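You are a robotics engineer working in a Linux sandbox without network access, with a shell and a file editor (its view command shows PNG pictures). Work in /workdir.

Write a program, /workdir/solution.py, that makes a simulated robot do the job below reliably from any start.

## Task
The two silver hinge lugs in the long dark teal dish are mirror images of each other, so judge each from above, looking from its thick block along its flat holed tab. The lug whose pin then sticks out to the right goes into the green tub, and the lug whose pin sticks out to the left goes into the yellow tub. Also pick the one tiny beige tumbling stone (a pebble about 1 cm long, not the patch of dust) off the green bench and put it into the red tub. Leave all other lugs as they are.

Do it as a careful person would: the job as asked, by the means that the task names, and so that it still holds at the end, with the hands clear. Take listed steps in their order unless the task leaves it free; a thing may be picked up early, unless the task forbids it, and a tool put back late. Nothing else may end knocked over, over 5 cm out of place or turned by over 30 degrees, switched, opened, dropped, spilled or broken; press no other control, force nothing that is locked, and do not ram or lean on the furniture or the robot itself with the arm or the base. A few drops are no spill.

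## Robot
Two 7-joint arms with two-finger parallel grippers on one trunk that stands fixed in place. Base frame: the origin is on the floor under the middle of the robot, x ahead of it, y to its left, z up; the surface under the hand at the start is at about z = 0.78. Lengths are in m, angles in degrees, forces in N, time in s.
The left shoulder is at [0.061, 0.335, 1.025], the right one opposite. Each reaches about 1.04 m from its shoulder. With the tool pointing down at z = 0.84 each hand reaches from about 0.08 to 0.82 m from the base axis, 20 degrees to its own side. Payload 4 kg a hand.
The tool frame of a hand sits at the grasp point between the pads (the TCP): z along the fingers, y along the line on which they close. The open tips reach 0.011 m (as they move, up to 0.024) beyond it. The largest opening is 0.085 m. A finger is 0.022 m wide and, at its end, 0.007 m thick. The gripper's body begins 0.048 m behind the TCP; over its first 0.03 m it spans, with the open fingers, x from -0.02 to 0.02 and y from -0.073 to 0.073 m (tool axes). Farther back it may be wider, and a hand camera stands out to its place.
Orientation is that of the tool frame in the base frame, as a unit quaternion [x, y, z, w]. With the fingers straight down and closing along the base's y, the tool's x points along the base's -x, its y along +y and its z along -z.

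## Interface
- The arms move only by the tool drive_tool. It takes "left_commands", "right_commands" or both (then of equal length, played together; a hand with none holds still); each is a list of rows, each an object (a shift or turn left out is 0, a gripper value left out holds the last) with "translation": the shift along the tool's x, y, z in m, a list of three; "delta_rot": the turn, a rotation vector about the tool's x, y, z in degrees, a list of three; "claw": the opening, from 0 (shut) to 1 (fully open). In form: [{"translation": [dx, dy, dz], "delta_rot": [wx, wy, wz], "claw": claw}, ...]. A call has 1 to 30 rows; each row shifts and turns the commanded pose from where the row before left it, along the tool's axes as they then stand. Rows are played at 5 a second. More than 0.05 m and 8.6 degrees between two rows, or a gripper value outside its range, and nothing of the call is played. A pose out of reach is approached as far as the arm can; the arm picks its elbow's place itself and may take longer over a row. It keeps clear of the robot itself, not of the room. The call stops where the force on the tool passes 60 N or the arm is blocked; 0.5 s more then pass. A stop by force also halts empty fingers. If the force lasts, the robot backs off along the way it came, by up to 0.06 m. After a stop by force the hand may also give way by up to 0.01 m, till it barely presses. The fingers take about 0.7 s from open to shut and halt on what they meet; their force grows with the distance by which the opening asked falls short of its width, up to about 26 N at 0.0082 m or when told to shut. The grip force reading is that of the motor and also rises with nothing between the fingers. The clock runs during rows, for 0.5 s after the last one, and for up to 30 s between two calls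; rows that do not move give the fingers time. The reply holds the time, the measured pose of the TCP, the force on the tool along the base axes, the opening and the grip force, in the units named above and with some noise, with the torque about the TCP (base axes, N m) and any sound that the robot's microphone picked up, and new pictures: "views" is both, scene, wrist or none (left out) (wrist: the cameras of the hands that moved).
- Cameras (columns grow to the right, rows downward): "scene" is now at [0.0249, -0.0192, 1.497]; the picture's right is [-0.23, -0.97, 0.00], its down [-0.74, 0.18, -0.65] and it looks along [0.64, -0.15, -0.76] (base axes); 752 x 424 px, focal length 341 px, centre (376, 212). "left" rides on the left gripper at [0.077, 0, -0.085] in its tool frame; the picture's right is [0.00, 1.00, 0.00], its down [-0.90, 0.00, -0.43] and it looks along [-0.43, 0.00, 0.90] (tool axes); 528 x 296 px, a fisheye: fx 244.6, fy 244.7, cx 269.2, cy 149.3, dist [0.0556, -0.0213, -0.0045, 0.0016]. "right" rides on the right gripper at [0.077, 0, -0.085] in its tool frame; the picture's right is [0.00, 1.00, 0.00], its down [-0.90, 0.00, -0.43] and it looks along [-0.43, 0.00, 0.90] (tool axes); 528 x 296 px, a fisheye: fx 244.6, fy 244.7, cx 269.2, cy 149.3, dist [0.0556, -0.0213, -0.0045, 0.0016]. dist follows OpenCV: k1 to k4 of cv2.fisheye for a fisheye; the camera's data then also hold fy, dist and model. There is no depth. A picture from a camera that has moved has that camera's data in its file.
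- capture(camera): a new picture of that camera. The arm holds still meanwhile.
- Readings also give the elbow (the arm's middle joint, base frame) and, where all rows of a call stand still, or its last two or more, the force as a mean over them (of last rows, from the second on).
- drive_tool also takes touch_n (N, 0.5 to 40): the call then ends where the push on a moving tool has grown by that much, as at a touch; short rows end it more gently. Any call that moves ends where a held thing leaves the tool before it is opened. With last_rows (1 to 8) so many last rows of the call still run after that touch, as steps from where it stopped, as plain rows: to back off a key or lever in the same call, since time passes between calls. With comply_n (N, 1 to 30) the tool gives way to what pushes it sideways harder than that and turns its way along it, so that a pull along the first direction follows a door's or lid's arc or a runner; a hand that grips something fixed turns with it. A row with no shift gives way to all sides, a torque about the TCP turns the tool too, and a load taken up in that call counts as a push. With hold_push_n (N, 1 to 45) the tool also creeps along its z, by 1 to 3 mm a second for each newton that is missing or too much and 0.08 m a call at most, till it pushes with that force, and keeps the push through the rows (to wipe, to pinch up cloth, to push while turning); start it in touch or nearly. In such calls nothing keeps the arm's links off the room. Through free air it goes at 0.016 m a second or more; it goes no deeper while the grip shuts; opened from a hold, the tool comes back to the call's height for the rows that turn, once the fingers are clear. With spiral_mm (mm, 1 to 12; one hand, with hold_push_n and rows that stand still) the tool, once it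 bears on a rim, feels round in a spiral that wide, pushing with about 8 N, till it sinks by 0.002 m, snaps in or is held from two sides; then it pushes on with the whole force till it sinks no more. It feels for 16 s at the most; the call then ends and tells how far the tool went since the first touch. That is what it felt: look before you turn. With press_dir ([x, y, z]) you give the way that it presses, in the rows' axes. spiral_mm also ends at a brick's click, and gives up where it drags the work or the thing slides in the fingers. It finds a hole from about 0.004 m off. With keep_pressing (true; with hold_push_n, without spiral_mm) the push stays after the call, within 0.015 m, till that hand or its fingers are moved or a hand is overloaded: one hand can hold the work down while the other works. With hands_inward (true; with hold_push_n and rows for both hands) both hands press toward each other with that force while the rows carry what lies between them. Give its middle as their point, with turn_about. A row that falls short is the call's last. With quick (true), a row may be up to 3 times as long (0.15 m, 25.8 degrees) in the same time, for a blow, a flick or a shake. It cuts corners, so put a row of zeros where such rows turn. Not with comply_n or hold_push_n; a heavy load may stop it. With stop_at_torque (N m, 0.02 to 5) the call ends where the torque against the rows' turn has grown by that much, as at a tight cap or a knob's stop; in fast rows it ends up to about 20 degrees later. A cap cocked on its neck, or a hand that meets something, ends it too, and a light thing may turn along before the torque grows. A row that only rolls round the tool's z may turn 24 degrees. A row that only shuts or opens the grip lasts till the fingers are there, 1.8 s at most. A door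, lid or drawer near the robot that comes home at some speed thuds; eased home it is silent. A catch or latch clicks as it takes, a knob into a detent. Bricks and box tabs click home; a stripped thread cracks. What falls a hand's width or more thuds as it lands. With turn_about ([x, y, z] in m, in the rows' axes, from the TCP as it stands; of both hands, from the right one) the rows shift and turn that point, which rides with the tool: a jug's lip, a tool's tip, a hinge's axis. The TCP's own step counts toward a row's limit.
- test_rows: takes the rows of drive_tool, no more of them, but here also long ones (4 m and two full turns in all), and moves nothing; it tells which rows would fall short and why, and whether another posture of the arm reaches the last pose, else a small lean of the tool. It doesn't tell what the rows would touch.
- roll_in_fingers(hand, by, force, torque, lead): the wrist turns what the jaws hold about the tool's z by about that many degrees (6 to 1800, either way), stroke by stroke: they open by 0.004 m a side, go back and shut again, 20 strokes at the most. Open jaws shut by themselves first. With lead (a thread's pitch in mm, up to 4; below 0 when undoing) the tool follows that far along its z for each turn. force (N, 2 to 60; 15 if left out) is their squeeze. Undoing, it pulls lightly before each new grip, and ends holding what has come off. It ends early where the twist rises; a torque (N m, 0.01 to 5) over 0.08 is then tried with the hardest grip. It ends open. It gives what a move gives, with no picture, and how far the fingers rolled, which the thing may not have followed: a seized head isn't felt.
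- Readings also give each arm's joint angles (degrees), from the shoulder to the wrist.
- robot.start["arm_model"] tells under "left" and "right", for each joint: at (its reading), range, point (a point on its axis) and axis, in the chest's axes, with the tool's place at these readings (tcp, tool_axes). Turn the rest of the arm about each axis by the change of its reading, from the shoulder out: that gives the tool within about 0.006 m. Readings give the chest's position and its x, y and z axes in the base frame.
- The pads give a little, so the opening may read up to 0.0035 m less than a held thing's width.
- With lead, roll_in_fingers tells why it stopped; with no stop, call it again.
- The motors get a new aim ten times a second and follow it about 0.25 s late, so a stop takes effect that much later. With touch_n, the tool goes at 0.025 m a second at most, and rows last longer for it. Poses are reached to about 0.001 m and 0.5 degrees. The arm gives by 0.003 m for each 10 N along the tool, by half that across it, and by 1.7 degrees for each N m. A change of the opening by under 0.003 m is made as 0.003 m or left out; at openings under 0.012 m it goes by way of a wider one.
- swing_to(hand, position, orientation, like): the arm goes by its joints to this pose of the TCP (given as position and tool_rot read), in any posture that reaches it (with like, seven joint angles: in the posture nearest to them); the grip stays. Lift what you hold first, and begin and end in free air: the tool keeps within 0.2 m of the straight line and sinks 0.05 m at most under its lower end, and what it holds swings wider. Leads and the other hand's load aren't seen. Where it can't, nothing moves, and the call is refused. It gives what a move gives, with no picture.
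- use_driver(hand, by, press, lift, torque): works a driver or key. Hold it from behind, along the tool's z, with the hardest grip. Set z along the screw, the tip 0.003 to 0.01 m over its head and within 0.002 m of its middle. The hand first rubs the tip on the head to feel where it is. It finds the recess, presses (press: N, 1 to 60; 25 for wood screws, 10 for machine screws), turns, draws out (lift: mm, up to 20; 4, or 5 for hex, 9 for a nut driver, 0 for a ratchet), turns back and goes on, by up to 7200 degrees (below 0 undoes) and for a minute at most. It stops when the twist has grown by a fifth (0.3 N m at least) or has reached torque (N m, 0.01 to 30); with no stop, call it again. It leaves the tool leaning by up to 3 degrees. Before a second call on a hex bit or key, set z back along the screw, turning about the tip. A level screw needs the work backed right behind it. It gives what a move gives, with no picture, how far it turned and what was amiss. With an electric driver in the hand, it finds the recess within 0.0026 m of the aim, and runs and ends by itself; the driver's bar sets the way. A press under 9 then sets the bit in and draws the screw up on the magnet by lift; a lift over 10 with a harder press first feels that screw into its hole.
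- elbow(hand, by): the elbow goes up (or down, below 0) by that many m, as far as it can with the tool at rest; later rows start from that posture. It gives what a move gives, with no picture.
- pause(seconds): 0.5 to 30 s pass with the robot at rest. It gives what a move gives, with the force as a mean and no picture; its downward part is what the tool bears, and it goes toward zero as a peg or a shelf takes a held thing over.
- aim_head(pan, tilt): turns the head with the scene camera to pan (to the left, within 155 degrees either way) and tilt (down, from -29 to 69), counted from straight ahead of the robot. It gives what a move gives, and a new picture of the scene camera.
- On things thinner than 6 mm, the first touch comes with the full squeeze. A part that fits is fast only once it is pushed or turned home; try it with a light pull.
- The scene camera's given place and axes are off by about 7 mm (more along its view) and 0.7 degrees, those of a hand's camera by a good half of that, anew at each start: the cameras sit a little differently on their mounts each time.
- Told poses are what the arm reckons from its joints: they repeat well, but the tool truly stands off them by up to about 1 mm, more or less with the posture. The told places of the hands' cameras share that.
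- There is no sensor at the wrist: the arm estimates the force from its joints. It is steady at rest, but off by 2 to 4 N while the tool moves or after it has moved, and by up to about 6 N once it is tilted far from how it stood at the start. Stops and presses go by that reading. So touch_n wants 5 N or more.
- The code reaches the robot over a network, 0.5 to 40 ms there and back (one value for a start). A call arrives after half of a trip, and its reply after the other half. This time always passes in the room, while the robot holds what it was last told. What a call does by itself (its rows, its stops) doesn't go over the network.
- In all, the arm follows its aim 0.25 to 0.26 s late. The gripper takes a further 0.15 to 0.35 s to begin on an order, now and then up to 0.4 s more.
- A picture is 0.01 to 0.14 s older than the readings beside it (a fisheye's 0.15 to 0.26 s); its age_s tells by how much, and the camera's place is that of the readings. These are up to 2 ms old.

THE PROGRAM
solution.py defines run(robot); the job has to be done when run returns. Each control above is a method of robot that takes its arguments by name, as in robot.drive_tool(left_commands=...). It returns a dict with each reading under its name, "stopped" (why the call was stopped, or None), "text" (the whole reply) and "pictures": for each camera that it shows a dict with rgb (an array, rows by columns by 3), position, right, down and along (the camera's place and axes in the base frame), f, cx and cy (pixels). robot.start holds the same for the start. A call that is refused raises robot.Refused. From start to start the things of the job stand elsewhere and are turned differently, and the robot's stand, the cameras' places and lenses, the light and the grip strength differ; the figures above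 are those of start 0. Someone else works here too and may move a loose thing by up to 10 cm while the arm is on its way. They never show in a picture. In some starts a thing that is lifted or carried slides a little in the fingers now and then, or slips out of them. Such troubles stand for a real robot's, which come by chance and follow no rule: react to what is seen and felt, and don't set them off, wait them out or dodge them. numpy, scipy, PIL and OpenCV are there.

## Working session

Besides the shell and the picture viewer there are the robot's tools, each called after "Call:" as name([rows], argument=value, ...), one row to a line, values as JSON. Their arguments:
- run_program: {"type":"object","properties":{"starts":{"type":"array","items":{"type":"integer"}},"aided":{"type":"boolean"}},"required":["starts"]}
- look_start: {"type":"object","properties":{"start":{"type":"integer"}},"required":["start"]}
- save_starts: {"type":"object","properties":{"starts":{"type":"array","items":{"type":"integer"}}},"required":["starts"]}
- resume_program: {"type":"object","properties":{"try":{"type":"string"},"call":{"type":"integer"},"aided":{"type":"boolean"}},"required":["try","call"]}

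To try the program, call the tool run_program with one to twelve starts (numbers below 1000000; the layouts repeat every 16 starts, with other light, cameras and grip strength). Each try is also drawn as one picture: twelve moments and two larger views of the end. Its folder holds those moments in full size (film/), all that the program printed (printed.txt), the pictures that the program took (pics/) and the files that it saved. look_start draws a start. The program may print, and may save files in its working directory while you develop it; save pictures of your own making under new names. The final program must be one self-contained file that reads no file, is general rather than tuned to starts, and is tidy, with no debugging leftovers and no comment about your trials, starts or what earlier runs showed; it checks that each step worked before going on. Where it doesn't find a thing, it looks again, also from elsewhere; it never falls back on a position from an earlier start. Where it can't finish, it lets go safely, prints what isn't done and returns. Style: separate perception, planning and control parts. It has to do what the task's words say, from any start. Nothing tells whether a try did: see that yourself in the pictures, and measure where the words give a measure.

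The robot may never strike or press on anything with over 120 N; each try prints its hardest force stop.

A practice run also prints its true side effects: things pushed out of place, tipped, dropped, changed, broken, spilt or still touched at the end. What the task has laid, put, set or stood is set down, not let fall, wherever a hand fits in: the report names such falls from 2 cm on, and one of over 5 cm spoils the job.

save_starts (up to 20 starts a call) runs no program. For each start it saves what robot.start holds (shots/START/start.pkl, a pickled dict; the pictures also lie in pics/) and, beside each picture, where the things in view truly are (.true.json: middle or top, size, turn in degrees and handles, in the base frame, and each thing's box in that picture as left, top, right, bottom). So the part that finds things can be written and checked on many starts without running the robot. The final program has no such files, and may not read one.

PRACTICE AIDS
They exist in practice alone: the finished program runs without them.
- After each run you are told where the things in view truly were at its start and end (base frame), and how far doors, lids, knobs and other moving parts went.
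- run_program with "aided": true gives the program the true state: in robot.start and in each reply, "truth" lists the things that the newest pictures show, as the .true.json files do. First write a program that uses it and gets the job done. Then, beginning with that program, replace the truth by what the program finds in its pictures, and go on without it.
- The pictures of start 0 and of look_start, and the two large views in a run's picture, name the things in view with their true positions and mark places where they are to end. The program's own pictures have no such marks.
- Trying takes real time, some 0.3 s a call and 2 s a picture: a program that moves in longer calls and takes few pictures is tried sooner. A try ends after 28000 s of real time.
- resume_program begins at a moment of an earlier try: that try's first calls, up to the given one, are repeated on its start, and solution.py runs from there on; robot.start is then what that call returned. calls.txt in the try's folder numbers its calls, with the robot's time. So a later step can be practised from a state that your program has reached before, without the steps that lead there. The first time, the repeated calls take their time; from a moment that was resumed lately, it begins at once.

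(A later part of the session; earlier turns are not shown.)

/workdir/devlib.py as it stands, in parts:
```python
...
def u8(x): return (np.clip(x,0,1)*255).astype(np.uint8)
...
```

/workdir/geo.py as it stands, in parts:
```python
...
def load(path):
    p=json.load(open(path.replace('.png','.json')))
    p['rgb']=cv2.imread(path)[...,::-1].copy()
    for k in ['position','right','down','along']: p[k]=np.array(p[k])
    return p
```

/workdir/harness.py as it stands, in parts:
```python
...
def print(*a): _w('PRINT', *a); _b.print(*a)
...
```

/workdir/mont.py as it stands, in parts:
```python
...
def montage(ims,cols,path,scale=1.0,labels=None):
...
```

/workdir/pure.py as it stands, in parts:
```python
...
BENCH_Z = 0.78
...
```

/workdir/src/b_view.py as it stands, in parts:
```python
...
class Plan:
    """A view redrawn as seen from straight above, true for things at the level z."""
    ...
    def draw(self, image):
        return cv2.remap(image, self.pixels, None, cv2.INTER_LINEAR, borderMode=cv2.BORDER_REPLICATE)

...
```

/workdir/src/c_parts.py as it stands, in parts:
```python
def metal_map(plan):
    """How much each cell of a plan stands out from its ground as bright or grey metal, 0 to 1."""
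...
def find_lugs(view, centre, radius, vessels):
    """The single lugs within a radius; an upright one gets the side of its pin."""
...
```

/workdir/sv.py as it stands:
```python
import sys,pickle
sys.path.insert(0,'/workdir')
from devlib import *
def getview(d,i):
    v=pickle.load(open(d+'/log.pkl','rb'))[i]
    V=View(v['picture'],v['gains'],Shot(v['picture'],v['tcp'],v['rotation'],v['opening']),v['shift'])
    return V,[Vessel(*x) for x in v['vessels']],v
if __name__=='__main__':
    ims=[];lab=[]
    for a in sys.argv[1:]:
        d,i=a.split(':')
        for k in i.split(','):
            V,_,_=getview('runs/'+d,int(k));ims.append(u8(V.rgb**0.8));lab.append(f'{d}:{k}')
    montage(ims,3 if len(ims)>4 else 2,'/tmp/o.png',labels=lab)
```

```bash
cd /workdir; cat > tr.py <<'E'
import sys,pickle,numpy as np
for a in sys.argv[1:]:
    L=pickle.load(open('runs/'+a+'/log.pkl','rb'));last={}
    print(a)
    for i,v in enumerate(L):
        for t in v['truth']:
            if t['name'] in ('hinge lug','mirrored hinge lug','tumbling stone','good tub','mirror tub','scrap tub','dark teal weighing dish'):
                if t['name'] not in last or np.linalg.norm(np.subtract(t['centre'],last[t['name']]))>0.002:
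                    last[t['name']]=t['centre']
                    if i>2 or 'tub' in t['name'] or 'dish' in t['name']: print('  ',i,t['name'],t['centre'],t['yaw'],t.get('tilt'))
E
python tr.py 010_start42 010_start39; python sv.py 010_start42:4,6,8,5
```

```text
010_start42
   0 good tub [0.77, -0.13, 0.807] -90.0 0
   0 mirror tub [0.768, -0.367, 0.807] 113.0 0
   0 scrap tub [0.575, 0.17, 0.807] -90.0 0
   1 dark teal weighing dish [0.61, -0.29, 0.802] -90.0 0
   3 hinge lug [0.605, -0.27, 0.792] -90.0 0
   3 hinge lug [0.732, -0.015, 0.796] 138.0 34
   3 hinge lug [0.732, -0.013, 0.806] -125.0 118
   3 hinge lug [0.697, 0.003, 0.781] -154.0 140
   3 hinge lug [0.688, 0.011, 0.808] 158.0 102
   3 hinge lug [0.712, 0.013, 0.814] 107.0 92
   3 hinge lug [0.746, -0.008, 0.795] 113.0 90
   3 hinge lug [0.694, 0.014, 0.802] 34.0 52
   3 hinge lug [0.719, 0.001, 0.793] -81.0 90
   3 hinge lug [0.732, -0.006, 0.785] -127.0 143
   3 hinge lug [0.68, 0.026, 0.781] 114.0 140
   4 hinge lug [0.653, -0.21, 0.79] -113.0 90
   4 hinge lug [0.732, -0.013, 0.806] -125.0 118
   4 hinge lug [0.732, -0.015, 0.796] 138.0 34
   4 hinge lug [0.712, 0.013, 0.814] 107.0 92
   4 hinge lug [0.688, 0.011, 0.808] 158.0 102
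   4 hinge lug [0.746, -0.008, 0.795] 113.0 90
   4 hinge lug [0.772, -0.015, 0.786] -73.0 140
   4 hinge lug [0.781, -0.011, 0.783] 46.0 147
   4 hinge lug [0.732, -0.006, 0.785] -127.0 143
   4 hinge lug [0.719, 0.001, 0.793] -81.0 90
   5 hinge lug [0.653, -0.21, 0.79] -113.0 90
   5 hinge lug [0.712, 0.013, 0.814] 107.0 92
   5 hinge lug [0.732, -0.013, 0.806] -125.0 118
   5 hinge lug [0.688, 0.011, 0.808] 158.0 102
   5 hinge lug [0.732, -0.015, 0.796] 138.0 34
   5 hinge lug [0.694, 0.014, 0.802] 34.0 52
   5 hinge lug [0.697, 0.003, 0.781] -154.0 140
   5 hinge lug [0.69, 0.037, 0.808] 80.0 20
   5 hinge lug [0.731, 0.019, 0.795] 115.0 175
   5 hinge lug [0.719, 0.001, 0.793] -81.0 90
   5 hinge lug [0.732, -0.006, 0.785] -127.0 143
   5 hinge lug [0.746, -0.008, 0.795] 113.0 90
   6 hinge lug [0.653, -0.21, 0.79] -113.0 90
   6 hinge lug [0.603, 0.391, 0.799] -160.0 117
   6 hinge lug [0.58, 0.388, 0.788] 67.0 0
   6 hinge lug [0.574, 0.468, 0.788] -108.0 36
   6 hinge lug [0.584, 0.397, 0.792] -84.0 26
   6 hinge lug [0.591, 0.421, 0.794] 119.0 90
   6 hinge lug [0.588, 0.383, 0.794] 135.0 90
   6 hinge lug [0.617, 0.407, 0.807] 88.0 53
   6 hinge lug [0.599, 0.477, 0.79] 64.0 90
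   6 hinge lug [0.615, 0.378, 0.79] -74.0 90
   6 hinge lug [0.627, 0.398, 0.793] 38.0 169
   7 hinge lug [0.653, -0.21, 0.79] -113.0 90
   7 hinge lug [0.732, -0.013, 0.806] -125.0 118
   7 hinge lug [0.732, -0.015, 0.796] 138.0 34
   7 hinge lug [0.781, -0.011, 0.783] 46.0 147
   7 hinge lug [0.793, -0.017, 0.788] -173.0 148
   7 hinge lug [0.772, -0.015, 0.786] -73.0 140
   7 hinge lug [0.839, -0.016, 0.793] -69.0 164
   7 hinge lug [0.746, -0.008, 0.795] 113.0 90
   7 hinge lug [0.712, 0.013, 0.814] 107.0 92
   7 hinge lug [0.856, -0.008, 0.798] 150.0 134
   7 hinge lug [0.831, -0.006, 0.792] 22.0 75
   8 hinge lug [0.653, -0.21, 0.79] -113.0 90
   8 hinge lug [0.732, -0.013, 0.806] -125.0 118
   8 hinge lug [0.688, 0.011, 0.808] 158.0 102
   8 hinge lug [0.712, 0.013, 0.814] 107.0 92
   8 hinge lug [0.732, -0.015, 0.796] 138.0 34
   8 hinge lug [0.694, 0.014, 0.802] 34.0 52
   8 hinge lug [0.697, 0.003, 0.781] -154.0 140
   8 hinge lug [0.719, 0.001, 0.793] -81.0 90
   8 hinge lug [0.732, -0.006, 0.785] -127.0 143
   8 hinge lug [0.746, -0.008, 0.795] 113.0 90
   9 hinge lug [0.653, -0.21, 0.79] -113.0 90
   9 hinge lug [0.732, -0.013, 0.806] -125.0 118
   9 hinge lug [0.732, -0.015, 0.796] 138.0 34
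   9 hinge lug [0.712, 0.013, 0.814] 107.0 92
   9 hinge lug [0.688, 0.011, 0.808] 158.0 102
   9 hinge lug [0.746, -0.008, 0.795] 113.0 90
   9 hinge lug [0.772, -0.015, 0.786] -73.0 140
   9 hinge lug [0.781, -0.011, 0.783] 46.0 147
   9 hinge lug [0.732, -0.006, 0.785] -127.0 143
   9 hinge lug [0.719, 0.001, 0.793] -81.0 90
   10 hinge lug [0.653, -0.21, 0.79] -113.0 90
   10 hinge lug [0.712, 0.013, 0.814] 107.0 92
   10 hinge lug [0.732, -0.013, 0.806] -125.0 118
   10 hinge lug [0.688, 0.011, 0.808] 158.0 102
   10 hinge lug [0.732, -0.015, 0.796] 138.0 34
   10 hinge lug [0.694, 0.014, 0.802] 34.0 52
   10 hinge lug [0.69, 0.037, 0.808] 80.0 20
   10 hinge lug [0.697, 0.003, 0.781] -154.0 140
   10 hinge lug [0.731, 0.019, 0.795] 115.0 175
   10 hinge lug [0.719, 0.001, 0.793] -81.0 90
   10 hinge lug [0.732, -0.006, 0.785] -127.0 143
   11 hinge lug [0.653, -0.21, 0.79] -113.0 90
   11 hinge lug [0.603, 0.391, 0.799] -160.0 117
   11 hinge lug [0.58, 0.388, 0.788] 67.0 0
   11 hinge lug [0.574, 0.468, 0.788] -108.0 36
   11 hinge lug [0.584, 0.397, 0.792] -84.0 26
   11 hinge lug [0.591, 0.421, 0.794] 119.0 90
   11 hinge lug [0.588, 0.383, 0.794] 135.0 90
   11 hinge lug [0.617, 0.407, 0.807] 88.0 53
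   11 hinge lug [0.599, 0.477, 0.79] 64.0 90
   11 hinge lug [0.615, 0.378, 0.79] -74.0 90
   11 hinge lug [0.627, 0.398, 0.793] 38.0 169
   12 hinge lug [0.653, -0.21, 0.79] -113.0 90
   12 hinge lug [0.732, -0.013, 0.806] -125.0 118
   12 hinge lug [0.732, -0.015, 0.796] 138.0 34
   12 hinge lug [0.781, -0.011, 0.783] 46.0 147
   12 hinge lug [0.793, -0.017, 0.788] -173.0 148
   12 hinge lug [0.772, -0.015, 0.786] -73.0 140
   12 hinge lug [0.839, -0.016, 0.793] -69.0 164
   12 hinge lug [0.746, -0.008, 0.795] 113.0 90
   12 hinge lug [0.712, 0.013, 0.814] 107.0 92
   12 hinge lug [0.856, -0.008, 0.798] 150.0 134
   12 hinge lug [0.831, -0.006, 0.792] 22.0 75
   13 hinge lug [0.653, -0.21, 0.79] -113.0 90
   13 hinge lug [0.732, -0.013, 0.806] -125.0 118
   13 hinge lug [0.688, 0.011, 0.808] 158.0 102
   13 hinge lug [0.712, 0.013, 0.814] 107.0 92
   13 hinge lug [0.732, -0.015, 0.796] 138.0 34
   13 hinge lug [0.694, 0.014, 0.802] 34.0 52
   13 hinge lug [0.697, 0.003, 0.781] -154.0 140
   13 hinge lug [0.719, 0.001, 0.793] -81.0 90
   13 hinge lug [0.732, -0.006, 0.785] -127.0 143
   13 hinge lug [0.746, -0.008, 0.795] 113.0 90
   13 hinge lug [0.69, 0.037, 0.808] 80.0 20
   14 hinge lug [0.653, -0.21, 0.79] -113.0 90
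   14 hinge lug [0.732, -0.013, 0.806] -125.0 118
   14 hinge lug [0.732, -0.015, 0.796] 138.0 34
   14 hinge lug [0.712, 0.013, 0.814] 107.0 92
   14 hinge lug [0.688, 0.011, 0.808] 158.0 102
   14 hinge lug [0.746, -0.008, 0.795] 113.0 90
   14 hinge lug [0.772, -0.015, 0.786] -73.0 140
   14 hinge lug [0.781, -0.011, 0.783] 46.0 147
   14 hinge lug [0.732, -0.006, 0.785] -127.0 143
   14 hinge lug [0.719, 0.001, 0.793] -81.0 90
   15 hinge lug [0.653, -0.21, 0.79] -113.0 90
   15 hinge lug [0.712, 0.013, 0.814] 107.0 92
   15 hinge lug [0.732, -0.013, 0.806] -125.0 118
   15 hinge lug [0.688, 0.011, 0.808] 158.0 102
   15 hinge lug [0.732, -0.015, 0.796] 138.0 34
   15 hinge lug [0.694, 0.014, 0.802] 34.0 52
   15 hinge lug [0.69, 0.037, 0.808] 80.0 20
   15 hinge lug [0.697, 0.003, 0.781] -154.0 140
   15 hinge lug [0.731, 0.019, 0.795] 115.0 175
   15 hinge lug [0.719, 0.001, 0.793] -81.0 90
   15 hinge lug [0.732, -0.006, 0.785] -127.0 143
   15 hinge lug [0.746, -0.008, 0.795] 113.0 90
   16 hinge lug [0.653, -0.21, 0.79] -113.0 90
   16 hinge lug [0.603, 0.391, 0.799] -160.0 117
   16 hinge lug [0.58, 0.388, 0.788] 67.0 0
   16 hinge lug [0.574, 0.468, 0.788] -108.0 36
   16 hinge lug [0.584, 0.397, 0.792] -84.0 26
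   16 hinge lug [0.591, 0.421, 0.794] 119.0 90
   16 hinge lug [0.588, 0.383, 0.794] 135.0 90
   16 hinge lug [0.617, 0.407, 0.807] 88.0 53
   16 hinge lug [0.599, 0.477, 0.79] 64.0 90
   16 hinge lug [0.615, 0.378, 0.79] -74.0 90
   16 hinge lug [0.627, 0.398, 0.793] 38.0 169
   17 hinge lug [0.653, -0.21, 0.79] -113.0 90
   17 hinge lug [0.732, -0.013, 0.806] -125.0 118
   17 hinge lug [0.732, -0.015, 0.796] 138.0 34
   17 hinge lug [0.781, -0.011, 0.783] 46.0 147
   17 hinge lug [0.793, -0.017, 0.788] -173.0 148
   17 hinge lug [0.772, -0.015, 0.786] -73.0 140
   17 hinge lug [0.839, -0.016, 0.793] -69.0 164
   17 hinge lug [0.746, -0.008, 0.795] 113.0 90
   17 hinge lug [0.712, 0.013, 0.814] 107.0 92
   17 hinge lug [0.856, -0.008, 0.798] 150.0 134
   17 hinge lug [0.831, -0.006, 0.792] 22.0 75
   18 hinge lug [0.653, -0.21, 0.79] -113.0 90
   18 hinge lug [0.732, -0.013, 0.806] -125.0 118
   18 hinge lug [0.688, 0.011, 0.808] 158.0 102
   18 hinge lug [0.712, 0.013, 0.814] 107.0 92
   18 hinge lug [0.732, -0.015, 0.796] 138.0 34
   18 hinge lug [0.694, 0.014, 0.802] 34.0 52
   18 hinge lug [0.697, 0.003, 0.781] -154.0 140
   18 hinge lug [0.719, 0.001, 0.793] -81.0 90
   18 hinge lug [0.732, -0.006, 0.785] -127.0 143
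   18 hinge lug [0.746, -0.008, 0.795] 113.0 90
   18 hinge lug [0.69, 0.037, 0.808] 80.0 20
   19 hinge lug [0.653, -0.21, 0.79] -113.0 90
   19 hinge lug [0.732, -0.013, 0.806] -125.0 118
   19 hinge lug [0.732, -0.015, 0.796] 138.0 34
   19 hinge lug [0.712, 0.013, 0.814] 107.0 92
   19 hinge lug [0.688, 0.011, 0.808] 158.0 102
   19 hinge lug [0.746, -0.008, 0.795] 113.0 90
   19 hinge lug [0.772, -0.015, 0.786] -73.0 140
   19 hinge lug [0.781, -0.011, 0.783] 46.0 147
   19 hinge lug [0.732, -0.006, 0.785] -127.0 143
   19 hinge lug [0.719, 0.001, 0.793] -81.0 90
   20 hinge lug [0.653, -0.21, 0.79] -113.0 90
   20 hinge lug [0.712, 0.013, 0.814] 107.0 92
   20 hinge lug [0.732, -0.013, 0.806] -125.0 118
   20 hinge lug [0.688, 0.011, 0.808] 158.0 102
   20 hinge lug [0.732, -0.015, 0.796] 138.0 34
   20 hinge lug [0.694, 0.014, 0.802] 34.0 52
   20 hinge lug [0.69, 0.037, 0.808] 80.0 20
   20 hinge lug [0.697, 0.003, 0.781] -154.0 140
   20 hinge lug [0.731, 0.019, 0.795] 115.0 175
   20 hinge lug [0.719, 0.001, 0.793] -81.0 90
   20 hinge lug [0.732, -0.006, 0.785] -127.0 143
   20 hinge lug [0.746, -0.008, 0.795] 113.0 90
   21 hinge lug [0.653, -0.21, 0.79] -113.0 90
   21 hinge lug [0.603, 0.391, 0.799] -160.0 117
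   21 hinge lug [0.58, 0.388, 0.788] 67.0 0
   21 hinge lug [0.574, 0.468, 0.788] -108.0 36
   21 hinge lug [0.584, 0.397, 0.792] -84.0 26
   21 hinge lug [0.591, 0.421, 0.794] 119.0 90
   21 hinge lug [0.588, 0.383, 0.794] 135.0 90
   21 hinge lug [0.617, 0.407, 0.807] 88.0 53
   21 hinge lug [0.599, 0.477, 0.79] 64.0 90
   21 hinge lug [0.615, 0.378, 0.79] -74.0 90
   21 hinge lug [0.627, 0.398, 0.793] 38.0 169
   22 hinge lug [0.653, -0.21, 0.79] -113.0 90
   22 hinge lug [0.732, -0.013, 0.806] -125.0 118
   22 hinge lug [0.732, -0.015, 0.796] 138.0 34
   22 hinge lug [0.781, -0.011, 0.783] 46.0 147
   22 hinge lug [0.793, -0.017, 0.788] -173.0 148
   22 hinge lug [0.772, -0.015, 0.786] -73.0 140
   22 hinge lug [0.839, -0.016, 0.793] -69.0 164
   22 hinge lug [0.746, -0.008, 0.795] 113.0 90
   22 hinge lug [0.712, 0.013, 0.814] 107.0 92
   22 hinge lug [0.856, -0.008, 0.798] 150.0 134
   22 hinge lug [0.831, -0.006, 0.792] 22.0 75
   23 hinge lug [0.653, -0.21, 0.79] -113.0 90
   23 hinge lug [0.732, -0.013, 0.806] -125.0 118
   23 hinge lug [0.688, 0.011, 0.808] 158.0 102
   23 hinge lug [0.732, -0.015, 0.796] 138.0 34
   23 hinge lug [0.712, 0.013, 0.814] 107.0 92
   23 hinge lug [0.694, 0.014, 0.802] 34.0 52
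   23 hinge lug [0.697, 0.003, 0.781] -154.0 140
   23 hinge lug [0.719, 0.001, 0.793] -81.0 90
   23 hinge lug [0.732, -0.006, 0.785] -127.0 143
   23 hinge lug [0.746, -0.008, 0.795] 113.0 90
   23 hinge lug [0.69, 0.037, 0.808] 80.0 20
   24 hinge lug [0.653, -0.21, 0.79] -113.0 90
   24 hinge lug [0.732, -0.013, 0.806] -125.0 118
   24 hinge lug [0.732, -0.015, 0.796] 138.0 34
   24 hinge lug [0.712, 0.013, 0.814] 107.0 92
   24 hinge lug [0.688, 0.011, 0.808] 158.0 102
   24 hinge lug [0.746, -0.008, 0.795] 113.0 90
   24 hinge lug [0.772, -0.015, 0.786] -73.0 140
   24 hinge lug [0.781, -0.011, 0.783] 46.0 147
   24 hinge lug [0.732, -0.006, 0.785] -127.0 143
   24 hinge lug [0.719, 0.001, 0.793] -81.0 90
   25 hinge lug [0.653, -0.21, 0.79] -113.0 90
   25 hinge lug [0.712, 0.013, 0.814] 107.0 92
   25 hinge lug [0.732, -0.013, 0.806] -125.0 118
   25 hinge lug [0.688, 0.011, 0.808] 158.0 102
   25 hinge lug [0.732, -0.015, 0.796] 138.0 34
   25 hinge lug [0.694, 0.014, 0.802] 34.0 52
   25 hinge lug [0.69, 0.037, 0.808] 80.0 20
   25 hinge lug [0.697, 0.003, 0.781] -154.0 140
   25 hinge lug [0.731, 0.019, 0.795] 115.0 175
   25 hinge lug [0.719, 0.001, 0.793] -81.0 90
   25 hinge lug [0.732, -0.006, 0.785] -127.0 143
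   26 hinge lug [0.653, -0.21, 0.79] -113.0 90
   26 hinge lug [0.603, 0.391, 0.799] -160.0 117
   26 hinge lug [0.58, 0.388, 0.788] 67.0 0
   26 hinge lug [0.574, 0.468, 0.788] -108.0 36
   26 hinge lug [0.584, 0.397, 0.792] -84.0 26
   26 hinge lug [0.591, 0.421, 0.794] 119.0 90
   26 hinge lug [0.588, 0.383, 0.794] 135.0 90
   26 hinge lug [0.617, 0.407, 0.807] 88.0 53
   26 hinge lug [0.599, 0.477, 0.79] 64.0 90
   26 hinge lug [0.615, 0.378, 0.79] -74.0 90
   26 hinge lug [0.627, 0.398, 0.793] 38.0 169
   27 hinge lug [0.653, -0.21, 0.79] -113.0 90
   27 hinge lug [0.732, -0.013, 0.806] -125.0 118
   27 hinge lug [0.732, -0.015, 0.796] 138.0 34
   27 hinge lug [0.781, -0.011, 0.783] 46.0 147
   27 hinge lug [0.793, -0.017, 0.788] -173.0 148
   27 hinge lug [0.772, -0.015, 0.786] -73.0 140
   27 hinge lug [0.839, -0.016, 0.793] -69.0 164
   27 hinge lug [0.746, -0.008, 0.795] 113.0 90
   27 hinge lug [0.712, 0.013, 0.814] 107.0 92
   27 hinge lug [0.856, -0.008, 0.798] 150.0 134
   27 hinge lug [0.831, -0.006, 0.792] 22.0 75
   28 hinge lug [0.653, -0.21, 0.79] -113.0 90
   28 hinge lug [0.732, -0.013, 0.806] -125.0 118
   28 hinge lug [0.688, 0.011, 0.808] 158.0 102
   28 hinge lug [0.712, 0.013, 0.814] 107.0 92
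   28 hinge lug [0.732, -0.015, 0.796] 138.0 34
   28 hinge lug [0.694, 0.014, 0.802] 34.0 52
   28 hinge lug [0.697, 0.003, 0.781] -154.0 140
   28 hinge lug [0.719, 0.001, 0.793] -81.0 90
   28 hinge lug [0.732, -0.006, 0.785] -127.0 143
   28 hinge lug [0.746, -0.008, 0.795] 113.0 90
   28 hinge lug [0.69, 0.037, 0.808] 80.0 20
   29 hinge lug [0.653, -0.21, 0.79] -113.0 90
   29 hinge lug [0.732, -0.013, 0.806] -125.0 118
   29 hinge lug [0.732, -0.015, 0.796] 138.0 34
   29 hinge lug [0.712, 0.013, 0.814] 107.0 92
   29 hinge lug [0.688, 0.011, 0.808] 158.0 102
   29 hinge lug [0.746, -0.008, 0.795] 113.0 90
   29 hinge lug [0.772, -0.015, 0.786] -73.0 140
   29 hinge lug [0.781, -0.011, 0.783] 46.0 147
   29 hinge lug [0.732, -0.006, 0.785] -127.0 143
   29 hinge lug [0.719, 0.001, 0.793] -81.0 90
   30 hinge lug [0.653, -0.21, 0.79] -113.0 90
   30 hinge lug [0.712, 0.013, 0.814] 107.0 92
   30 hinge lug [0.732, -0.013, 0.806] -125.0 118
   30 hinge lug [0.688, 0.011, 0.808] 158.0 102
   30 hinge lug [0.732, -0.015, 0.796] 138.0 34
   30 hinge lug [0.694, 0.014, 0.802] 34.0 52
   30 hinge lug [0.69, 0.037, 0.808] 80.0 20
   30 hinge lug [0.697, 0.003, 0.781] -154.0 140
   30 hinge lug [0.731, 0.019, 0.795] 115.0 175
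   30 hinge lug [0.719, 0.001, 0.793] -81.0 90
   30 hinge lug [0.732, -0.006, 0.785] -127.0 143
   30 hinge lug [0.746, -0.008, 0.795] 113.0 90
   31 hinge lug [0.653, -0.21, 0.79] -113.0 90
   31 hinge lug [0.603, 0.391, 0.799] -160.0 117
   31 hinge lug [0.58, 0.388, 0.788] 67.0 0
   31 hinge lug [0.574, 0.468, 0.788] -108.0 36
   31 hinge lug [0.584, 0.397, 0.792] -84.0 26
   31 hinge lug [0.591, 0.421, 0.794] 119.0 90
   31 hinge lug [0.588, 0.383, 0.794] 135.0 90
< truncated lines 318-1637 >
...ge lug [0.574, 0.518, 0.788] -108.0 36
   49 hinge lug [0.606, 0.463, 0.788] 98.0 0
   49 hinge lug [0.615, 0.428, 0.79] -74.0 90
   49 hinge lug [0.627, 0.448, 0.793] 38.0 169
   50 hinge lug [0.668, -0.17, 0.788] -71.0 0
   50 hinge lug [0.603, 0.441, 0.799] -160.0 117
   50 hinge lug [0.58, 0.438, 0.788] 67.0 0
   50 hinge lug [0.584, 0.447, 0.792] -84.0 26
   50 hinge lug [0.588, 0.433, 0.794] 135.0 90
   50 hinge lug [0.591, 0.471, 0.794] 119.0 90
   50 hinge lug [0.617, 0.457, 0.807] 88.0 53
   50 hinge lug [0.574, 0.518, 0.788] -108.0 36
   50 hinge lug [0.606, 0.463, 0.788] 98.0 0
   50 hinge lug [0.615, 0.428, 0.79] -74.0 90
   51 hinge lug [0.668, -0.17, 0.788] -71.0 0
   51 hinge lug [0.603, 0.441, 0.799] -160.0 117
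   51 hinge lug [0.58, 0.438, 0.788] 67.0 0
   51 hinge lug [0.584, 0.447, 0.792] -84.0 26
   51 hinge lug [0.588, 0.433, 0.794] 135.0 90
   51 hinge lug [0.591, 0.471, 0.794] 119.0 90
   51 hinge lug [0.617, 0.457, 0.807] 88.0 53
   51 hinge lug [0.574, 0.518, 0.788] -108.0 36
   51 hinge lug [0.606, 0.463, 0.788] 98.0 0
   51 hinge lug [0.615, 0.428, 0.79] -74.0 90
   51 hinge lug [0.627, 0.448, 0.793] 38.0 169
   52 hinge lug [0.668, -0.17, 0.788] -71.0 0
   52 hinge lug [0.603, 0.441, 0.799] -160.0 117
   52 hinge lug [0.58, 0.438, 0.788] 67.0 0
   52 hinge lug [0.584, 0.447, 0.792] -84.0 26
   52 hinge lug [0.588, 0.433, 0.794] 135.0 90
   52 hinge lug [0.591, 0.471, 0.794] 119.0 90
   52 hinge lug [0.617, 0.457, 0.807] 88.0 53
   52 hinge lug [0.574, 0.518, 0.788] -108.0 36
   52 hinge lug [0.606, 0.463, 0.788] 98.0 0
   52 hinge lug [0.615, 0.428, 0.79] -74.0 90
   53 hinge lug [0.668, -0.17, 0.788] -71.0 0
   53 hinge lug [0.603, 0.441, 0.799] -160.0 117
   53 hinge lug [0.58, 0.438, 0.788] 67.0 0
   53 hinge lug [0.584, 0.447, 0.792] -84.0 26
   53 hinge lug [0.588, 0.433, 0.794] 135.0 90
   53 hinge lug [0.591, 0.471, 0.794] 119.0 90
   53 hinge lug [0.617, 0.457, 0.807] 88.0 53
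   53 hinge lug [0.574, 0.518, 0.788] -108.0 36
   53 hinge lug [0.606, 0.463, 0.788] 98.0 0
   53 hinge lug [0.615, 0.428, 0.79] -74.0 90
   53 hinge lug [0.627, 0.448, 0.793] 38.0 169
   54 hinge lug [0.668, -0.17, 0.788] -71.0 0
   54 hinge lug [0.603, 0.441, 0.799] -160.0 117
   54 hinge lug [0.58, 0.438, 0.788] 67.0 0
   54 hinge lug [0.584, 0.447, 0.792] -84.0 26
   54 hinge lug [0.588, 0.433, 0.794] 135.0 90
   54 hinge lug [0.591, 0.471, 0.794] 119.0 90
   54 hinge lug [0.617, 0.457, 0.807] 88.0 53
   54 hinge lug [0.574, 0.518, 0.788] -108.0 36
   54 hinge lug [0.606, 0.463, 0.788] 98.0 0
   54 hinge lug [0.615, 0.428, 0.79] -74.0 90
   55 hinge lug [0.668, -0.17, 0.788] -71.0 0
   55 hinge lug [0.603, 0.441, 0.799] -160.0 117
   55 hinge lug [0.58, 0.438, 0.788] 67.0 0
   55 hinge lug [0.584, 0.447, 0.792] -84.0 26
   55 hinge lug [0.588, 0.433, 0.794] 135.0 90
   55 hinge lug [0.591, 0.471, 0.794] 119.0 90
   55 hinge lug [0.617, 0.457, 0.807] 88.0 53
   55 hinge lug [0.574, 0.518, 0.788] -108.0 36
   55 hinge lug [0.606, 0.463, 0.788] 98.0 0
   55 hinge lug [0.615, 0.428, 0.79] -74.0 90
   55 hinge lug [0.627, 0.448, 0.793] 38.0 169
   56 hinge lug [0.668, -0.17, 0.788] -71.0 0
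   56 hinge lug [0.603, 0.441, 0.799] -160.0 117
   56 hinge lug [0.58, 0.438, 0.788] 67.0 0
   56 hinge lug [0.584, 0.447, 0.792] -84.0 26
   56 hinge lug [0.588, 0.433, 0.794] 135.0 90
   56 hinge lug [0.591, 0.471, 0.794] 119.0 90
   56 hinge lug [0.617, 0.457, 0.807] 88.0 53
   56 hinge lug [0.574, 0.518, 0.788] -108.0 36
   56 hinge lug [0.606, 0.463, 0.788] 98.0 0
   56 hinge lug [0.615, 0.428, 0.79] -74.0 90
   57 hinge lug [0.668, -0.17, 0.788] -71.0 0
   57 hinge lug [0.603, 0.441, 0.799] -160.0 117
   57 hinge lug [0.58, 0.438, 0.788] 67.0 0
   57 hinge lug [0.584, 0.447, 0.792] -84.0 26
   57 hinge lug [0.588, 0.433, 0.794] 135.0 90
   57 hinge lug [0.591, 0.471, 0.794] 119.0 90
   57 hinge lug [0.617, 0.457, 0.807] 88.0 53
   57 hinge lug [0.574, 0.518, 0.788] -108.0 36
   57 hinge lug [0.606, 0.463, 0.788] 98.0 0
   57 hinge lug [0.615, 0.428, 0.79] -74.0 90
   57 hinge lug [0.627, 0.448, 0.793] 38.0 169
   58 hinge lug [0.668, -0.17, 0.788] -71.0 0
   58 hinge lug [0.603, 0.441, 0.799] -160.0 117
   58 hinge lug [0.58, 0.438, 0.788] 67.0 0
   58 hinge lug [0.584, 0.447, 0.792] -84.0 26
   58 hinge lug [0.588, 0.433, 0.794] 135.0 90
   58 hinge lug [0.591, 0.471, 0.794] 119.0 90
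   58 hinge lug [0.617, 0.457, 0.807] 88.0 53
   58 hinge lug [0.574, 0.518, 0.788] -108.0 36
   58 hinge lug [0.606, 0.463, 0.788] 98.0 0
   58 hinge lug [0.615, 0.428, 0.79] -74.0 90
   59 hinge lug [0.668, -0.17, 0.788] -71.0 0
   59 hinge lug [0.603, 0.441, 0.799] -160.0 117
   59 hinge lug [0.58, 0.438, 0.788] 67.0 0
   59 hinge lug [0.584, 0.447, 0.792] -84.0 26
   59 hinge lug [0.588, 0.433, 0.794] 135.0 90
   59 hinge lug [0.591, 0.471, 0.794] 119.0 90
   59 hinge lug [0.617, 0.457, 0.807] 88.0 53
   59 hinge lug [0.574, 0.518, 0.788] -108.0 36
   59 hinge lug [0.606, 0.463, 0.788] 98.0 0
   59 hinge lug [0.615, 0.428, 0.79] -74.0 90
   59 hinge lug [0.627, 0.448, 0.793] 38.0 169
   60 hinge lug [0.668, -0.17, 0.788] -71.0 0
   60 hinge lug [0.603, 0.441, 0.799] -160.0 117
   60 hinge lug [0.58, 0.438, 0.788] 67.0 0
   60 hinge lug [0.584, 0.447, 0.792] -84.0 26
   60 hinge lug [0.588, 0.433, 0.794] 135.0 90
   60 hinge lug [0.591, 0.471, 0.794] 119.0 90
   60 hinge lug [0.617, 0.457, 0.807] 88.0 53
   60 hinge lug [0.574, 0.518, 0.788] -108.0 36
   60 hinge lug [0.606, 0.463, 0.788] 98.0 0
   60 hinge lug [0.615, 0.428, 0.79] -74.0 90
   61 hinge lug [0.668, -0.17, 0.788] -71.0 0
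   61 hinge lug [0.603, 0.441, 0.799] -160.0 117
   61 hinge lug [0.58, 0.438, 0.788] 67.0 0
   61 hinge lug [0.584, 0.447, 0.792] -84.0 26
   61 hinge lug [0.588, 0.433, 0.794] 135.0 90
   61 hinge lug [0.591, 0.471, 0.794] 119.0 90
   61 hinge lug [0.617, 0.457, 0.807] 88.0 53
   61 hinge lug [0.574, 0.518, 0.788] -108.0 36
   61 hinge lug [0.606, 0.463, 0.788] 98.0 0
   61 hinge lug [0.615, 0.428, 0.79] -74.0 90
   61 hinge lug [0.627, 0.448, 0.793] 38.0 169
   62 hinge lug [0.668, -0.17, 0.788] -71.0 0
   62 hinge lug [0.603, 0.441, 0.799] -160.0 117
   62 hinge lug [0.58, 0.438, 0.788] 67.0 0
   62 hinge lug [0.584, 0.447, 0.792] -84.0 26
   62 hinge lug [0.588, 0.433, 0.794] 135.0 90
   62 hinge lug [0.591, 0.471, 0.794] 119.0 90
   62 hinge lug [0.617, 0.457, 0.807] 88.0 53
   62 hinge lug [0.574, 0.518, 0.788] -108.0 36
   62 hinge lug [0.606, 0.463, 0.788] 98.0 0
   62 hinge lug [0.615, 0.428, 0.79] -74.0 90
   63 hinge lug [0.668, -0.17, 0.788] -71.0 0
   63 hinge lug [0.675, 0.148, 0.798] -35.0 50
   63 hinge lug [0.689, 0.183, 0.794] -132.0 90
   63 hinge lug [0.676, 0.16, 0.788] -56.0 0
   63 hinge lug [0.679, 0.13, 0.793] -19.0 49
   63 hinge lug [0.701, 0.16, 0.796] 23.0 52
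   63 hinge lug [0.713, 0.159, 0.793] 137.0 107
   63 hinge lug [0.715, 0.219, 0.786] 148.0 139
   63 hinge lug [0.71, 0.184, 0.791] -127.0 41
   63 hinge lug [0.689, 0.118, 0.8] 131.0 151
   63 hinge lug [0.707, 0.132, 0.808] 140.0 34
   64 hinge lug [0.668, -0.17, 0.788] -71.0 0
   64 hinge lug [0.675, 0.148, 0.798] -35.0 50
   64 hinge lug [0.676, 0.16, 0.788] -56.0 0
   64 hinge lug [0.689, 0.183, 0.794] -132.0 90
   64 hinge lug [0.679, 0.13, 0.793] -19.0 49
   64 hinge lug [0.701, 0.16, 0.796] 23.0 52
   64 hinge lug [0.71, 0.184, 0.791] -127.0 41
   64 hinge lug [0.689, 0.118, 0.8] 131.0 151
   64 hinge lug [0.715, 0.219, 0.786] 148.0 139
   64 hinge lug [0.707, 0.132, 0.808] 140.0 34
   64 hinge lug [0.726, 0.202, 0.79] -18.0 90
   65 hinge lug [0.668, -0.17, 0.788] -71.0 0
   65 hinge lug [0.747, 0.375, 0.795] -9.0 154
   65 hinge lug [0.74, 0.347, 0.796] 146.0 61
   65 hinge lug [0.731, 0.322, 0.794] -157.0 64
   65 hinge lug [0.743, 0.353, 0.788] -28.0 0
   65 hinge lug [0.736, 0.395, 0.797] 45.0 90
   65 hinge lug [0.766, 0.344, 0.798] -167.0 151
   65 hinge lug [0.758, 0.37, 0.799] 135.0 96
   65 hinge lug [0.751, 0.412, 0.806] 156.0 30
   65 hinge lug [0.76, 0.301, 0.799] -83.0 131
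   65 hinge lug [0.73, 0.3, 0.791] -137.0 0
   66 hinge lug [0.668, -0.17, 0.788] -71.0 0
   66 tumbling stone [0.574, 0.272, 0.787] -157.0 180
   66 hinge lug [0.753, 0.282, 0.808] -12.0 127
   66 hinge lug [0.741, 0.246, 0.796] -83.0 67
   66 hinge lug [0.741, 0.26, 0.795] -159.0 151
   66 hinge lug [0.715, 0.219, 0.786] 148.0 139
   66 hinge lug [0.689, 0.183, 0.794] -132.0 90
   66 hinge lug [0.733, 0.248, 0.781] 135.0 139
   66 hinge lug [0.776, 0.27, 0.812] 71.0 9
   66 hinge lug [0.741, 0.275, 0.782] -105.0 143
   66 hinge lug [0.726, 0.202, 0.79] -18.0 90
   67 hinge lug [0.668, -0.17, 0.788] -71.0 0
   67 hinge lug [0.689, 0.183, 0.794] -132.0 90
   67 hinge lug [0.676, 0.16, 0.788] -56.0 0
   67 hinge lug [0.753, 0.282, 0.808] -12.0 127
   67 hinge lug [0.733, 0.248, 0.781] 135.0 139
   67 hinge lug [0.741, 0.246, 0.796] -83.0 67
   67 hinge lug [0.741, 0.26, 0.795] -159.0 151
   67 hinge lug [0.741, 0.275, 0.782] -105.0 143
   67 hinge lug [0.73, 0.3, 0.791] -137.0 0
   67 hinge lug [0.675, 0.148, 0.798] -35.0 50
   67 hinge lug [0.701, 0.16, 0.796] 23.0 52
   68 hinge lug [0.668, -0.17, 0.788] -71.0 0
   68 hinge lug [0.753, 0.282, 0.808] -12.0 127
   68 hinge lug [0.689, 0.183, 0.794] -132.0 90
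   68 hinge lug [0.741, 0.246, 0.796] -83.0 67
   68 hinge lug [0.741, 0.26, 0.795] -159.0 151
   68 hinge lug [0.676, 0.16, 0.788] -56.0 0
   68 hinge lug [0.733, 0.248, 0.781] 135.0 139
   68 hinge lug [0.675, 0.148, 0.798] -35.0 50
   68 hinge lug [0.741, 0.275, 0.782] -105.0 143
   68 hinge lug [0.73, 0.3, 0.791] -137.0 0
   68 hinge lug [0.701, 0.16, 0.796] 23.0 52
   68 hinge lug [0.71, 0.184, 0.791] -127.0 41
   69 hinge lug [0.668, -0.17, 0.788] -71.0 0
   69 hinge lug [0.689, 0.183, 0.794] -132.0 90
   69 hinge lug [0.676, 0.16, 0.788] -56.0 0
   69 hinge lug [0.753, 0.282, 0.808] -12.0 127
   69 hinge lug [0.733, 0.248, 0.781] 135.0 139
   69 hinge lug [0.741, 0.26, 0.795] -159.0 151
   69 hinge lug [0.741, 0.246, 0.796] -83.0 67
   69 hinge lug [0.741, 0.275, 0.782] -105.0 143
   69 hinge lug [0.73, 0.3, 0.791] -137.0 0
   69 hinge lug [0.675, 0.148, 0.798] -35.0 50
   69 hinge lug [0.701, 0.16, 0.796] 23.0 52
   70 hinge lug [0.668, -0.17, 0.788] -71.0 0
   70 hinge lug [0.603, 0.441, 0.799] -160.0 117
   70 hinge lug [0.588, 0.433, 0.794] 135.0 90
   70 hinge lug [0.58, 0.438, 0.788] 67.0 0
   70 hinge lug [0.615, 0.428, 0.79] -74.0 90
   70 hinge lug [0.627, 0.448, 0.793] 38.0 169
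   70 hinge lug [0.584, 0.447, 0.792] -84.0 26
   70 hinge lug [0.617, 0.457, 0.807] 88.0 53
   70 hinge lug [0.73, 0.3, 0.791] -137.0 0
   70 hinge lug [0.731, 0.322, 0.794] -157.0 64
   70 hinge lug [0.606, 0.463, 0.788] 98.0 0
   71 hinge lug [0.668, -0.17, 0.788] -71.0 0
   71 hinge lug [0.753, 0.324, 0.805] 65.0 10
   71 hinge lug [0.715, 0.219, 0.786] 148.0 139
   71 hinge lug [0.689, 0.183, 0.794] -132.0 90
   71 hinge lug [0.603, 0.441, 0.799] -160.0 117
   71 hinge lug [0.73, 0.3, 0.791] -137.0 0
   71 hinge lug [0.676, 0.16, 0.788] -56.0 0
   71 hinge lug [0.731, 0.322, 0.794] -157.0 64
   71 hinge lug [0.74, 0.347, 0.796] 146.0 61
   71 hinge lug [0.675, 0.148, 0.798] -35.0 50
   71 hinge lug [0.76, 0.301, 0.799] -83.0 131
   71 hinge lug [0.726, 0.202, 0.79] -18.0 90
   72 hinge lug [0.668, -0.17, 0.788] -71.0 0
   72 tumbling stone [0.576, 0.272, 0.787] -128.0 180
   72 hinge lug [0.715, 0.219, 0.786] 148.0 139
   72 hinge lug [0.689, 0.183, 0.794] -132.0 90
   72 hinge lug [0.753, 0.282, 0.808] -12.0 127
   72 hinge lug [0.676, 0.16, 0.788] -56.0 0
   72 hinge lug [0.73, 0.3, 0.791] -137.0 0
   72 hinge lug [0.741, 0.275, 0.782] -105.0 143
   72 hinge lug [0.731, 0.322, 0.794] -157.0 64
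   72 hinge lug [0.753, 0.324, 0.805] 65.0 10
   72 hinge lug [0.726, 0.202, 0.79] -18.0 90
   72 hinge lug [0.675, 0.148, 0.798] -35.0 50
   73 hinge lug [0.668, -0.17, 0.788] -71.0 0
   73 hinge lug [0.603, 0.441, 0.799] -160.0 117
   73 hinge lug [0.617, 0.457, 0.807] 88.0 53
   73 hinge lug [0.627, 0.448, 0.793] 38.0 169
   73 hinge lug [0.588, 0.433, 0.794] 135.0 90
   73 hinge lug [0.615, 0.428, 0.79] -74.0 90
   73 hinge lug [0.58, 0.438, 0.788] 67.0 0
   73 hinge lug [0.584, 0.447, 0.792] -84.0 26
   73 hinge lug [0.633, 0.456, 0.782] 29.0 143
   73 hinge lug [0.622, 0.468, 0.783] 34.0 126
   73 hinge lug [0.606, 0.463, 0.788] 98.0 0
   73 hinge lug [0.591, 0.471, 0.794] 119.0 90
   74 hinge lug [0.668, -0.17, 0.788] -71.0 0
   74 hinge lug [0.675, 0.148, 0.798] -35.0 50
   74 hinge lug [0.679, 0.13, 0.793] -19.0 49
   74 hinge lug [0.689, 0.118, 0.8] 131.0 151
   74 hinge lug [0.69, 0.087, 0.808] 80.0 20
   74 hinge lug [0.707, 0.132, 0.808] 140.0 34
   74 hinge lug [0.676, 0.16, 0.788] -56.0 0
   74 hinge lug [0.713, 0.159, 0.793] 137.0 107
   74 hinge lug [0.701, 0.16, 0.796] 23.0 52
   74 hinge lug [0.689, 0.183, 0.794] -132.0 90
   74 hinge lug [0.686, 0.118, 0.79] -140.0 90
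   75 hinge lug [0.668, -0.17, 0.788] -71.0 0
   75 hinge lug [0.689, 0.183, 0.794] -132.0 90
   75 hinge lug [0.676, 0.16, 0.788] -56.0 0
   75 hinge lug [0.753, 0.282, 0.808] -12.0 127
   75 hinge lug [0.733, 0.248, 0.781] 135.0 139
   75 hinge lug [0.741, 0.246, 0.796] -83.0 67
   75 hinge lug [0.741, 0.26, 0.795] -159.0 151
   75 hinge lug [0.741, 0.275, 0.782] -105.0 143
   75 hinge lug [0.73, 0.3, 0.791] -137.0 0
   75 hinge lug [0.675, 0.148, 0.798] -35.0 50
   75 hinge lug [0.701, 0.16, 0.796] 23.0 52
   76 hinge lug [0.668, -0.17, 0.788] -71.0 0
   76 hinge lug [0.603, 0.441, 0.799] -160.0 117
   76 hinge lug [0.588, 0.433, 0.794] 135.0 90
   76 hinge lug [0.58, 0.438, 0.788] 67.0 0
   76 hinge lug [0.615, 0.428, 0.79] -74.0 90
   76 hinge lug [0.627, 0.448, 0.793] 38.0 169
   76 hinge lug [0.584, 0.447, 0.792] -84.0 26
   76 hinge lug [0.617, 0.457, 0.807] 88.0 53
   76 hinge lug [0.73, 0.3, 0.791] -137.0 0
   76 hinge lug [0.731, 0.322, 0.794] -157.0 64
   76 hinge lug [0.753, 0.282, 0.808] -12.0 127
   77 hinge lug [0.668, -0.17, 0.788] -71.0 0
   77 tumbling stone [0.579, 0.224, 0.863] 157.0 180
   77 hinge lug [0.715, 0.219, 0.786] 148.0 139
   77 hinge lug [0.686, 0.118, 0.79] -140.0 90
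   77 hinge lug [0.689, 0.118, 0.8] 131.0 151
   77 hinge lug [0.707, 0.132, 0.808] 140.0 34
   77 hinge lug [0.733, 0.248, 0.781] 135.0 139
   77 hinge lug [0.741, 0.246, 0.796] -83.0 67
   77 hinge lug [0.744, 0.231, 0.792] 139.0 17
   77 hinge lug [0.704, 0.108, 0.79] -118.0 90
   77 hinge lug [0.69, 0.087, 0.808] 80.0 20
   77 hinge lug [0.695, 0.088, 0.796] -36.0 90
   78 hinge lug [0.668, -0.17, 0.788] -71.0 0
   78 tumbling stone [0.576, 0.221, 0.787] 157.0 180
   78 hinge lug [0.676, 0.16, 0.788] -56.0 0
   78 hinge lug [0.675, 0.148, 0.798] -35.0 50
   78 hinge lug [0.679, 0.13, 0.793] -19.0 49
   78 hinge lug [0.701, 0.16, 0.796] 23.0 52
   78 hinge lug [0.715, 0.219, 0.786] 148.0 139
   78 hinge lug [0.689, 0.118, 0.8] 131.0 151
   78 hinge lug [0.686, 0.118, 0.79] -140.0 90
   78 hinge lug [0.707, 0.132, 0.808] 140.0 34
   78 hinge lug [0.733, 0.248, 0.781] 135.0 139
```

View /tmp/o.png

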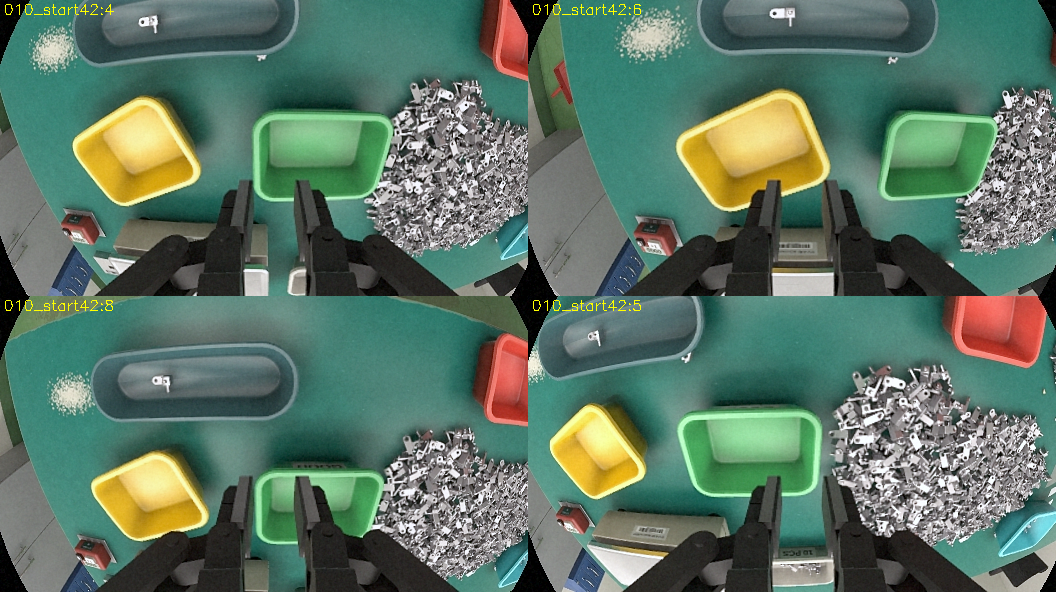

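```bash
cd /workdir; rm tr.py; grep -v '  drive' runs/010_start39/out.txt | cut -c1-200 | sed -n 3,30p; python sv.py 010_start39:1,4,5,8
```

```text
VIEW 0 [ 0.755 -0.066] yaw -0 lean 15 dis (0.612 -0.237) 90 f0.55 d24 | gre (0.772 -0.080) 90 f0.84 d7 | yel (0.748 -0.290) 104 f0.88 d12
VIEW 1 [ 0.61  -0.239] yaw 0 lean 0 dis (0.609 -0.240) 90 f0.93 d3 | gre (0.772 -0.077) 93 f0.88 d12 | yel (0.748 -0.291) 102 f0.89 d8
VIEW 2 [ 0.609 -0.24 ] yaw -0 lean 0 dis (0.610 -0.240) 90 f0.94 d3 | gre (0.773 -0.076) 93 f0.88 d12 | yel (0.749 -0.292) 102 f0.89 d8
   found lug (0.6114 -0.2118 0.784) yaw -92 30x22 s0.97 right | lug (0.6107 -0.2712 0.784) yaw -92 29x20 s0.95 left
VIEW 3 [ 0.611 -0.212] yaw -0 lean 0 dis (0.608 -0.239) 90 f0.91 d4
   found lug (0.6110 -0.2117 0.784) yaw -92 29x23 s0.97 right | lug (0.6099 -0.2717 0.784) yaw -88 28x20 s0.96 left
   plan_grasps 40 best [ 0.611  -0.2117  0.8111] yaw -2 [0. 0.] open 0.022 cost 0.14 clear 0.012
   felt -0.0002
   plan_set_downs 50 best [ 0.7656 -0.0821  0.8116] yaw -2 [14.  5.] open 0.021 cost 2.30 clear 0.016
FORCED DROP 3
PRINT the lug with its pin to the right: it slipped out of the fingers
VIEW 4 [ 0.695 -0.14 ] yaw 0 lean 6 dis (0.612 -0.238) 90 f0.95 d4 | gre (0.822 -0.106) 93 f0.83 d10 | yel (0.747 -0.290) 104 f0.90 d9
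   found lug (0.6112 -0.2708 0.784) yaw -89 27x21 s0.93 left
VIEW 5 [ 0.695 -0.021] yaw -0 lean 12 dis (0.611 -0.235) 90 f0.95 d8 | gre (0.824 -0.110) 89 f0.81 d14
   found 
VIEW 6 [ 0.695 -0.26 ] yaw 0 lean 3 dis (0.612 -0.240) 90 f0.95 d3 | gre (0.821 -0.105) 92 f0.90 d12 | yel (0.745 -0.291) 103 f0.88 d5
   found lug (0.6110 -0.2716 0.784) yaw -88 29x21 s0.94 left
VIEW 7 [ 0.795 -0.14 ] yaw 0 lean 15 gre (0.822 -0.110) 92 f0.84 d8 | yel (0.748 -0.289) 104 f0.90 d7
   found 
VIEW 8 [ 0.615 -0.14 ] yaw 0 lean 0 dis (0.610 -0.237) 90 f0.94 d5 | gre (0.812 -0.105) 114 f0.47 d34 | yel (0.748 -0.291) 102 f0.95 d11
   found lug (0.6102 -0.2706 0.784) yaw -89 28x20 s0.92 left
PRINT the lug with its pin to the right: it was not found
VIEW 9 [ 0.695 -0.14 ] yaw -0 lean 6 dis (0.612 -0.238) 90 f0.95 d4 | gre (0.822 -0.106) 92 f0.84 d9 | yel (0.747 -0.291) 104 f0.90 d8
   found lug (0.6111 -0.2710 0.784) yaw -89 27x21 s0.95 left
VIEW 10 [ 0.695 -0.021] yaw 0 lean 13 dis (0.611 -0.235) 90 f0.95 d8 | gre (0.823 -0.109) 90 f0.81 d14
   found lug (0.7299 0.1783 0.780) yaw 118 21x16 s0.57 None
VIEW 11 [0.73  0.178] yaw 1 lean 27 
   found 
```

View /tmp/o.png

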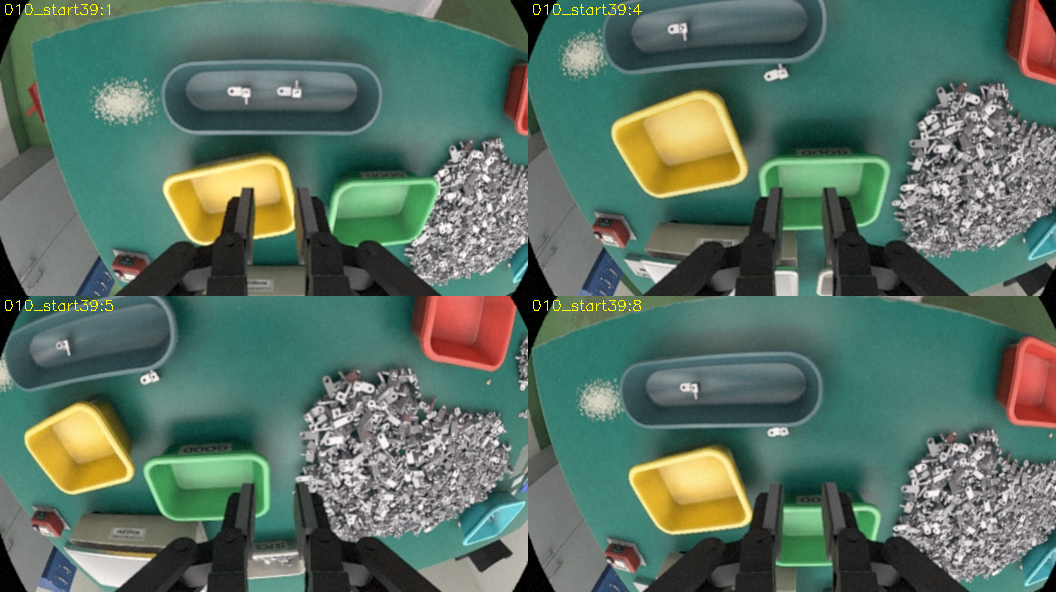

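```bash
cd /workdir; cat > mm.py <<'E'
from sv import *
ims=[];lab=[]
for a in sys.argv[1:]:
    d,idx,x,y=a.split(':')
    for i in idx.split(','):
        V,ves,v=getview('runs/'+d,int(i));c=np.array([float(x),float(y)])
        P=Plan(V,c,0.07,BENCH_Z+0.008,0.0007);m=metal_map(P);rgb=P.draw(V.rgb)
        ims+=[u8(rgb),u8(np.dstack([m>0.5,m,m]))];lab+=[a[3:11]+':'+i,'']
        print(d,i,[(l.xy.round(3),round(l.length*1e3),round(l.width*1e3),round(l.score,2),l.pin) for l in find_lugs(V,c,0.04,ves)])
montage(ims,6,'/tmp/o.png',labels=lab)
E
python mm.py 010_start39:4,5,8:0.668:-0.17 010_start42:4,5,6:0.653:-0.21
```

```text
010_start39 4 []
010_start39 5 []
010_start39 8 []
010_start42 4 []
010_start42 5 []
010_start42 6 []
```

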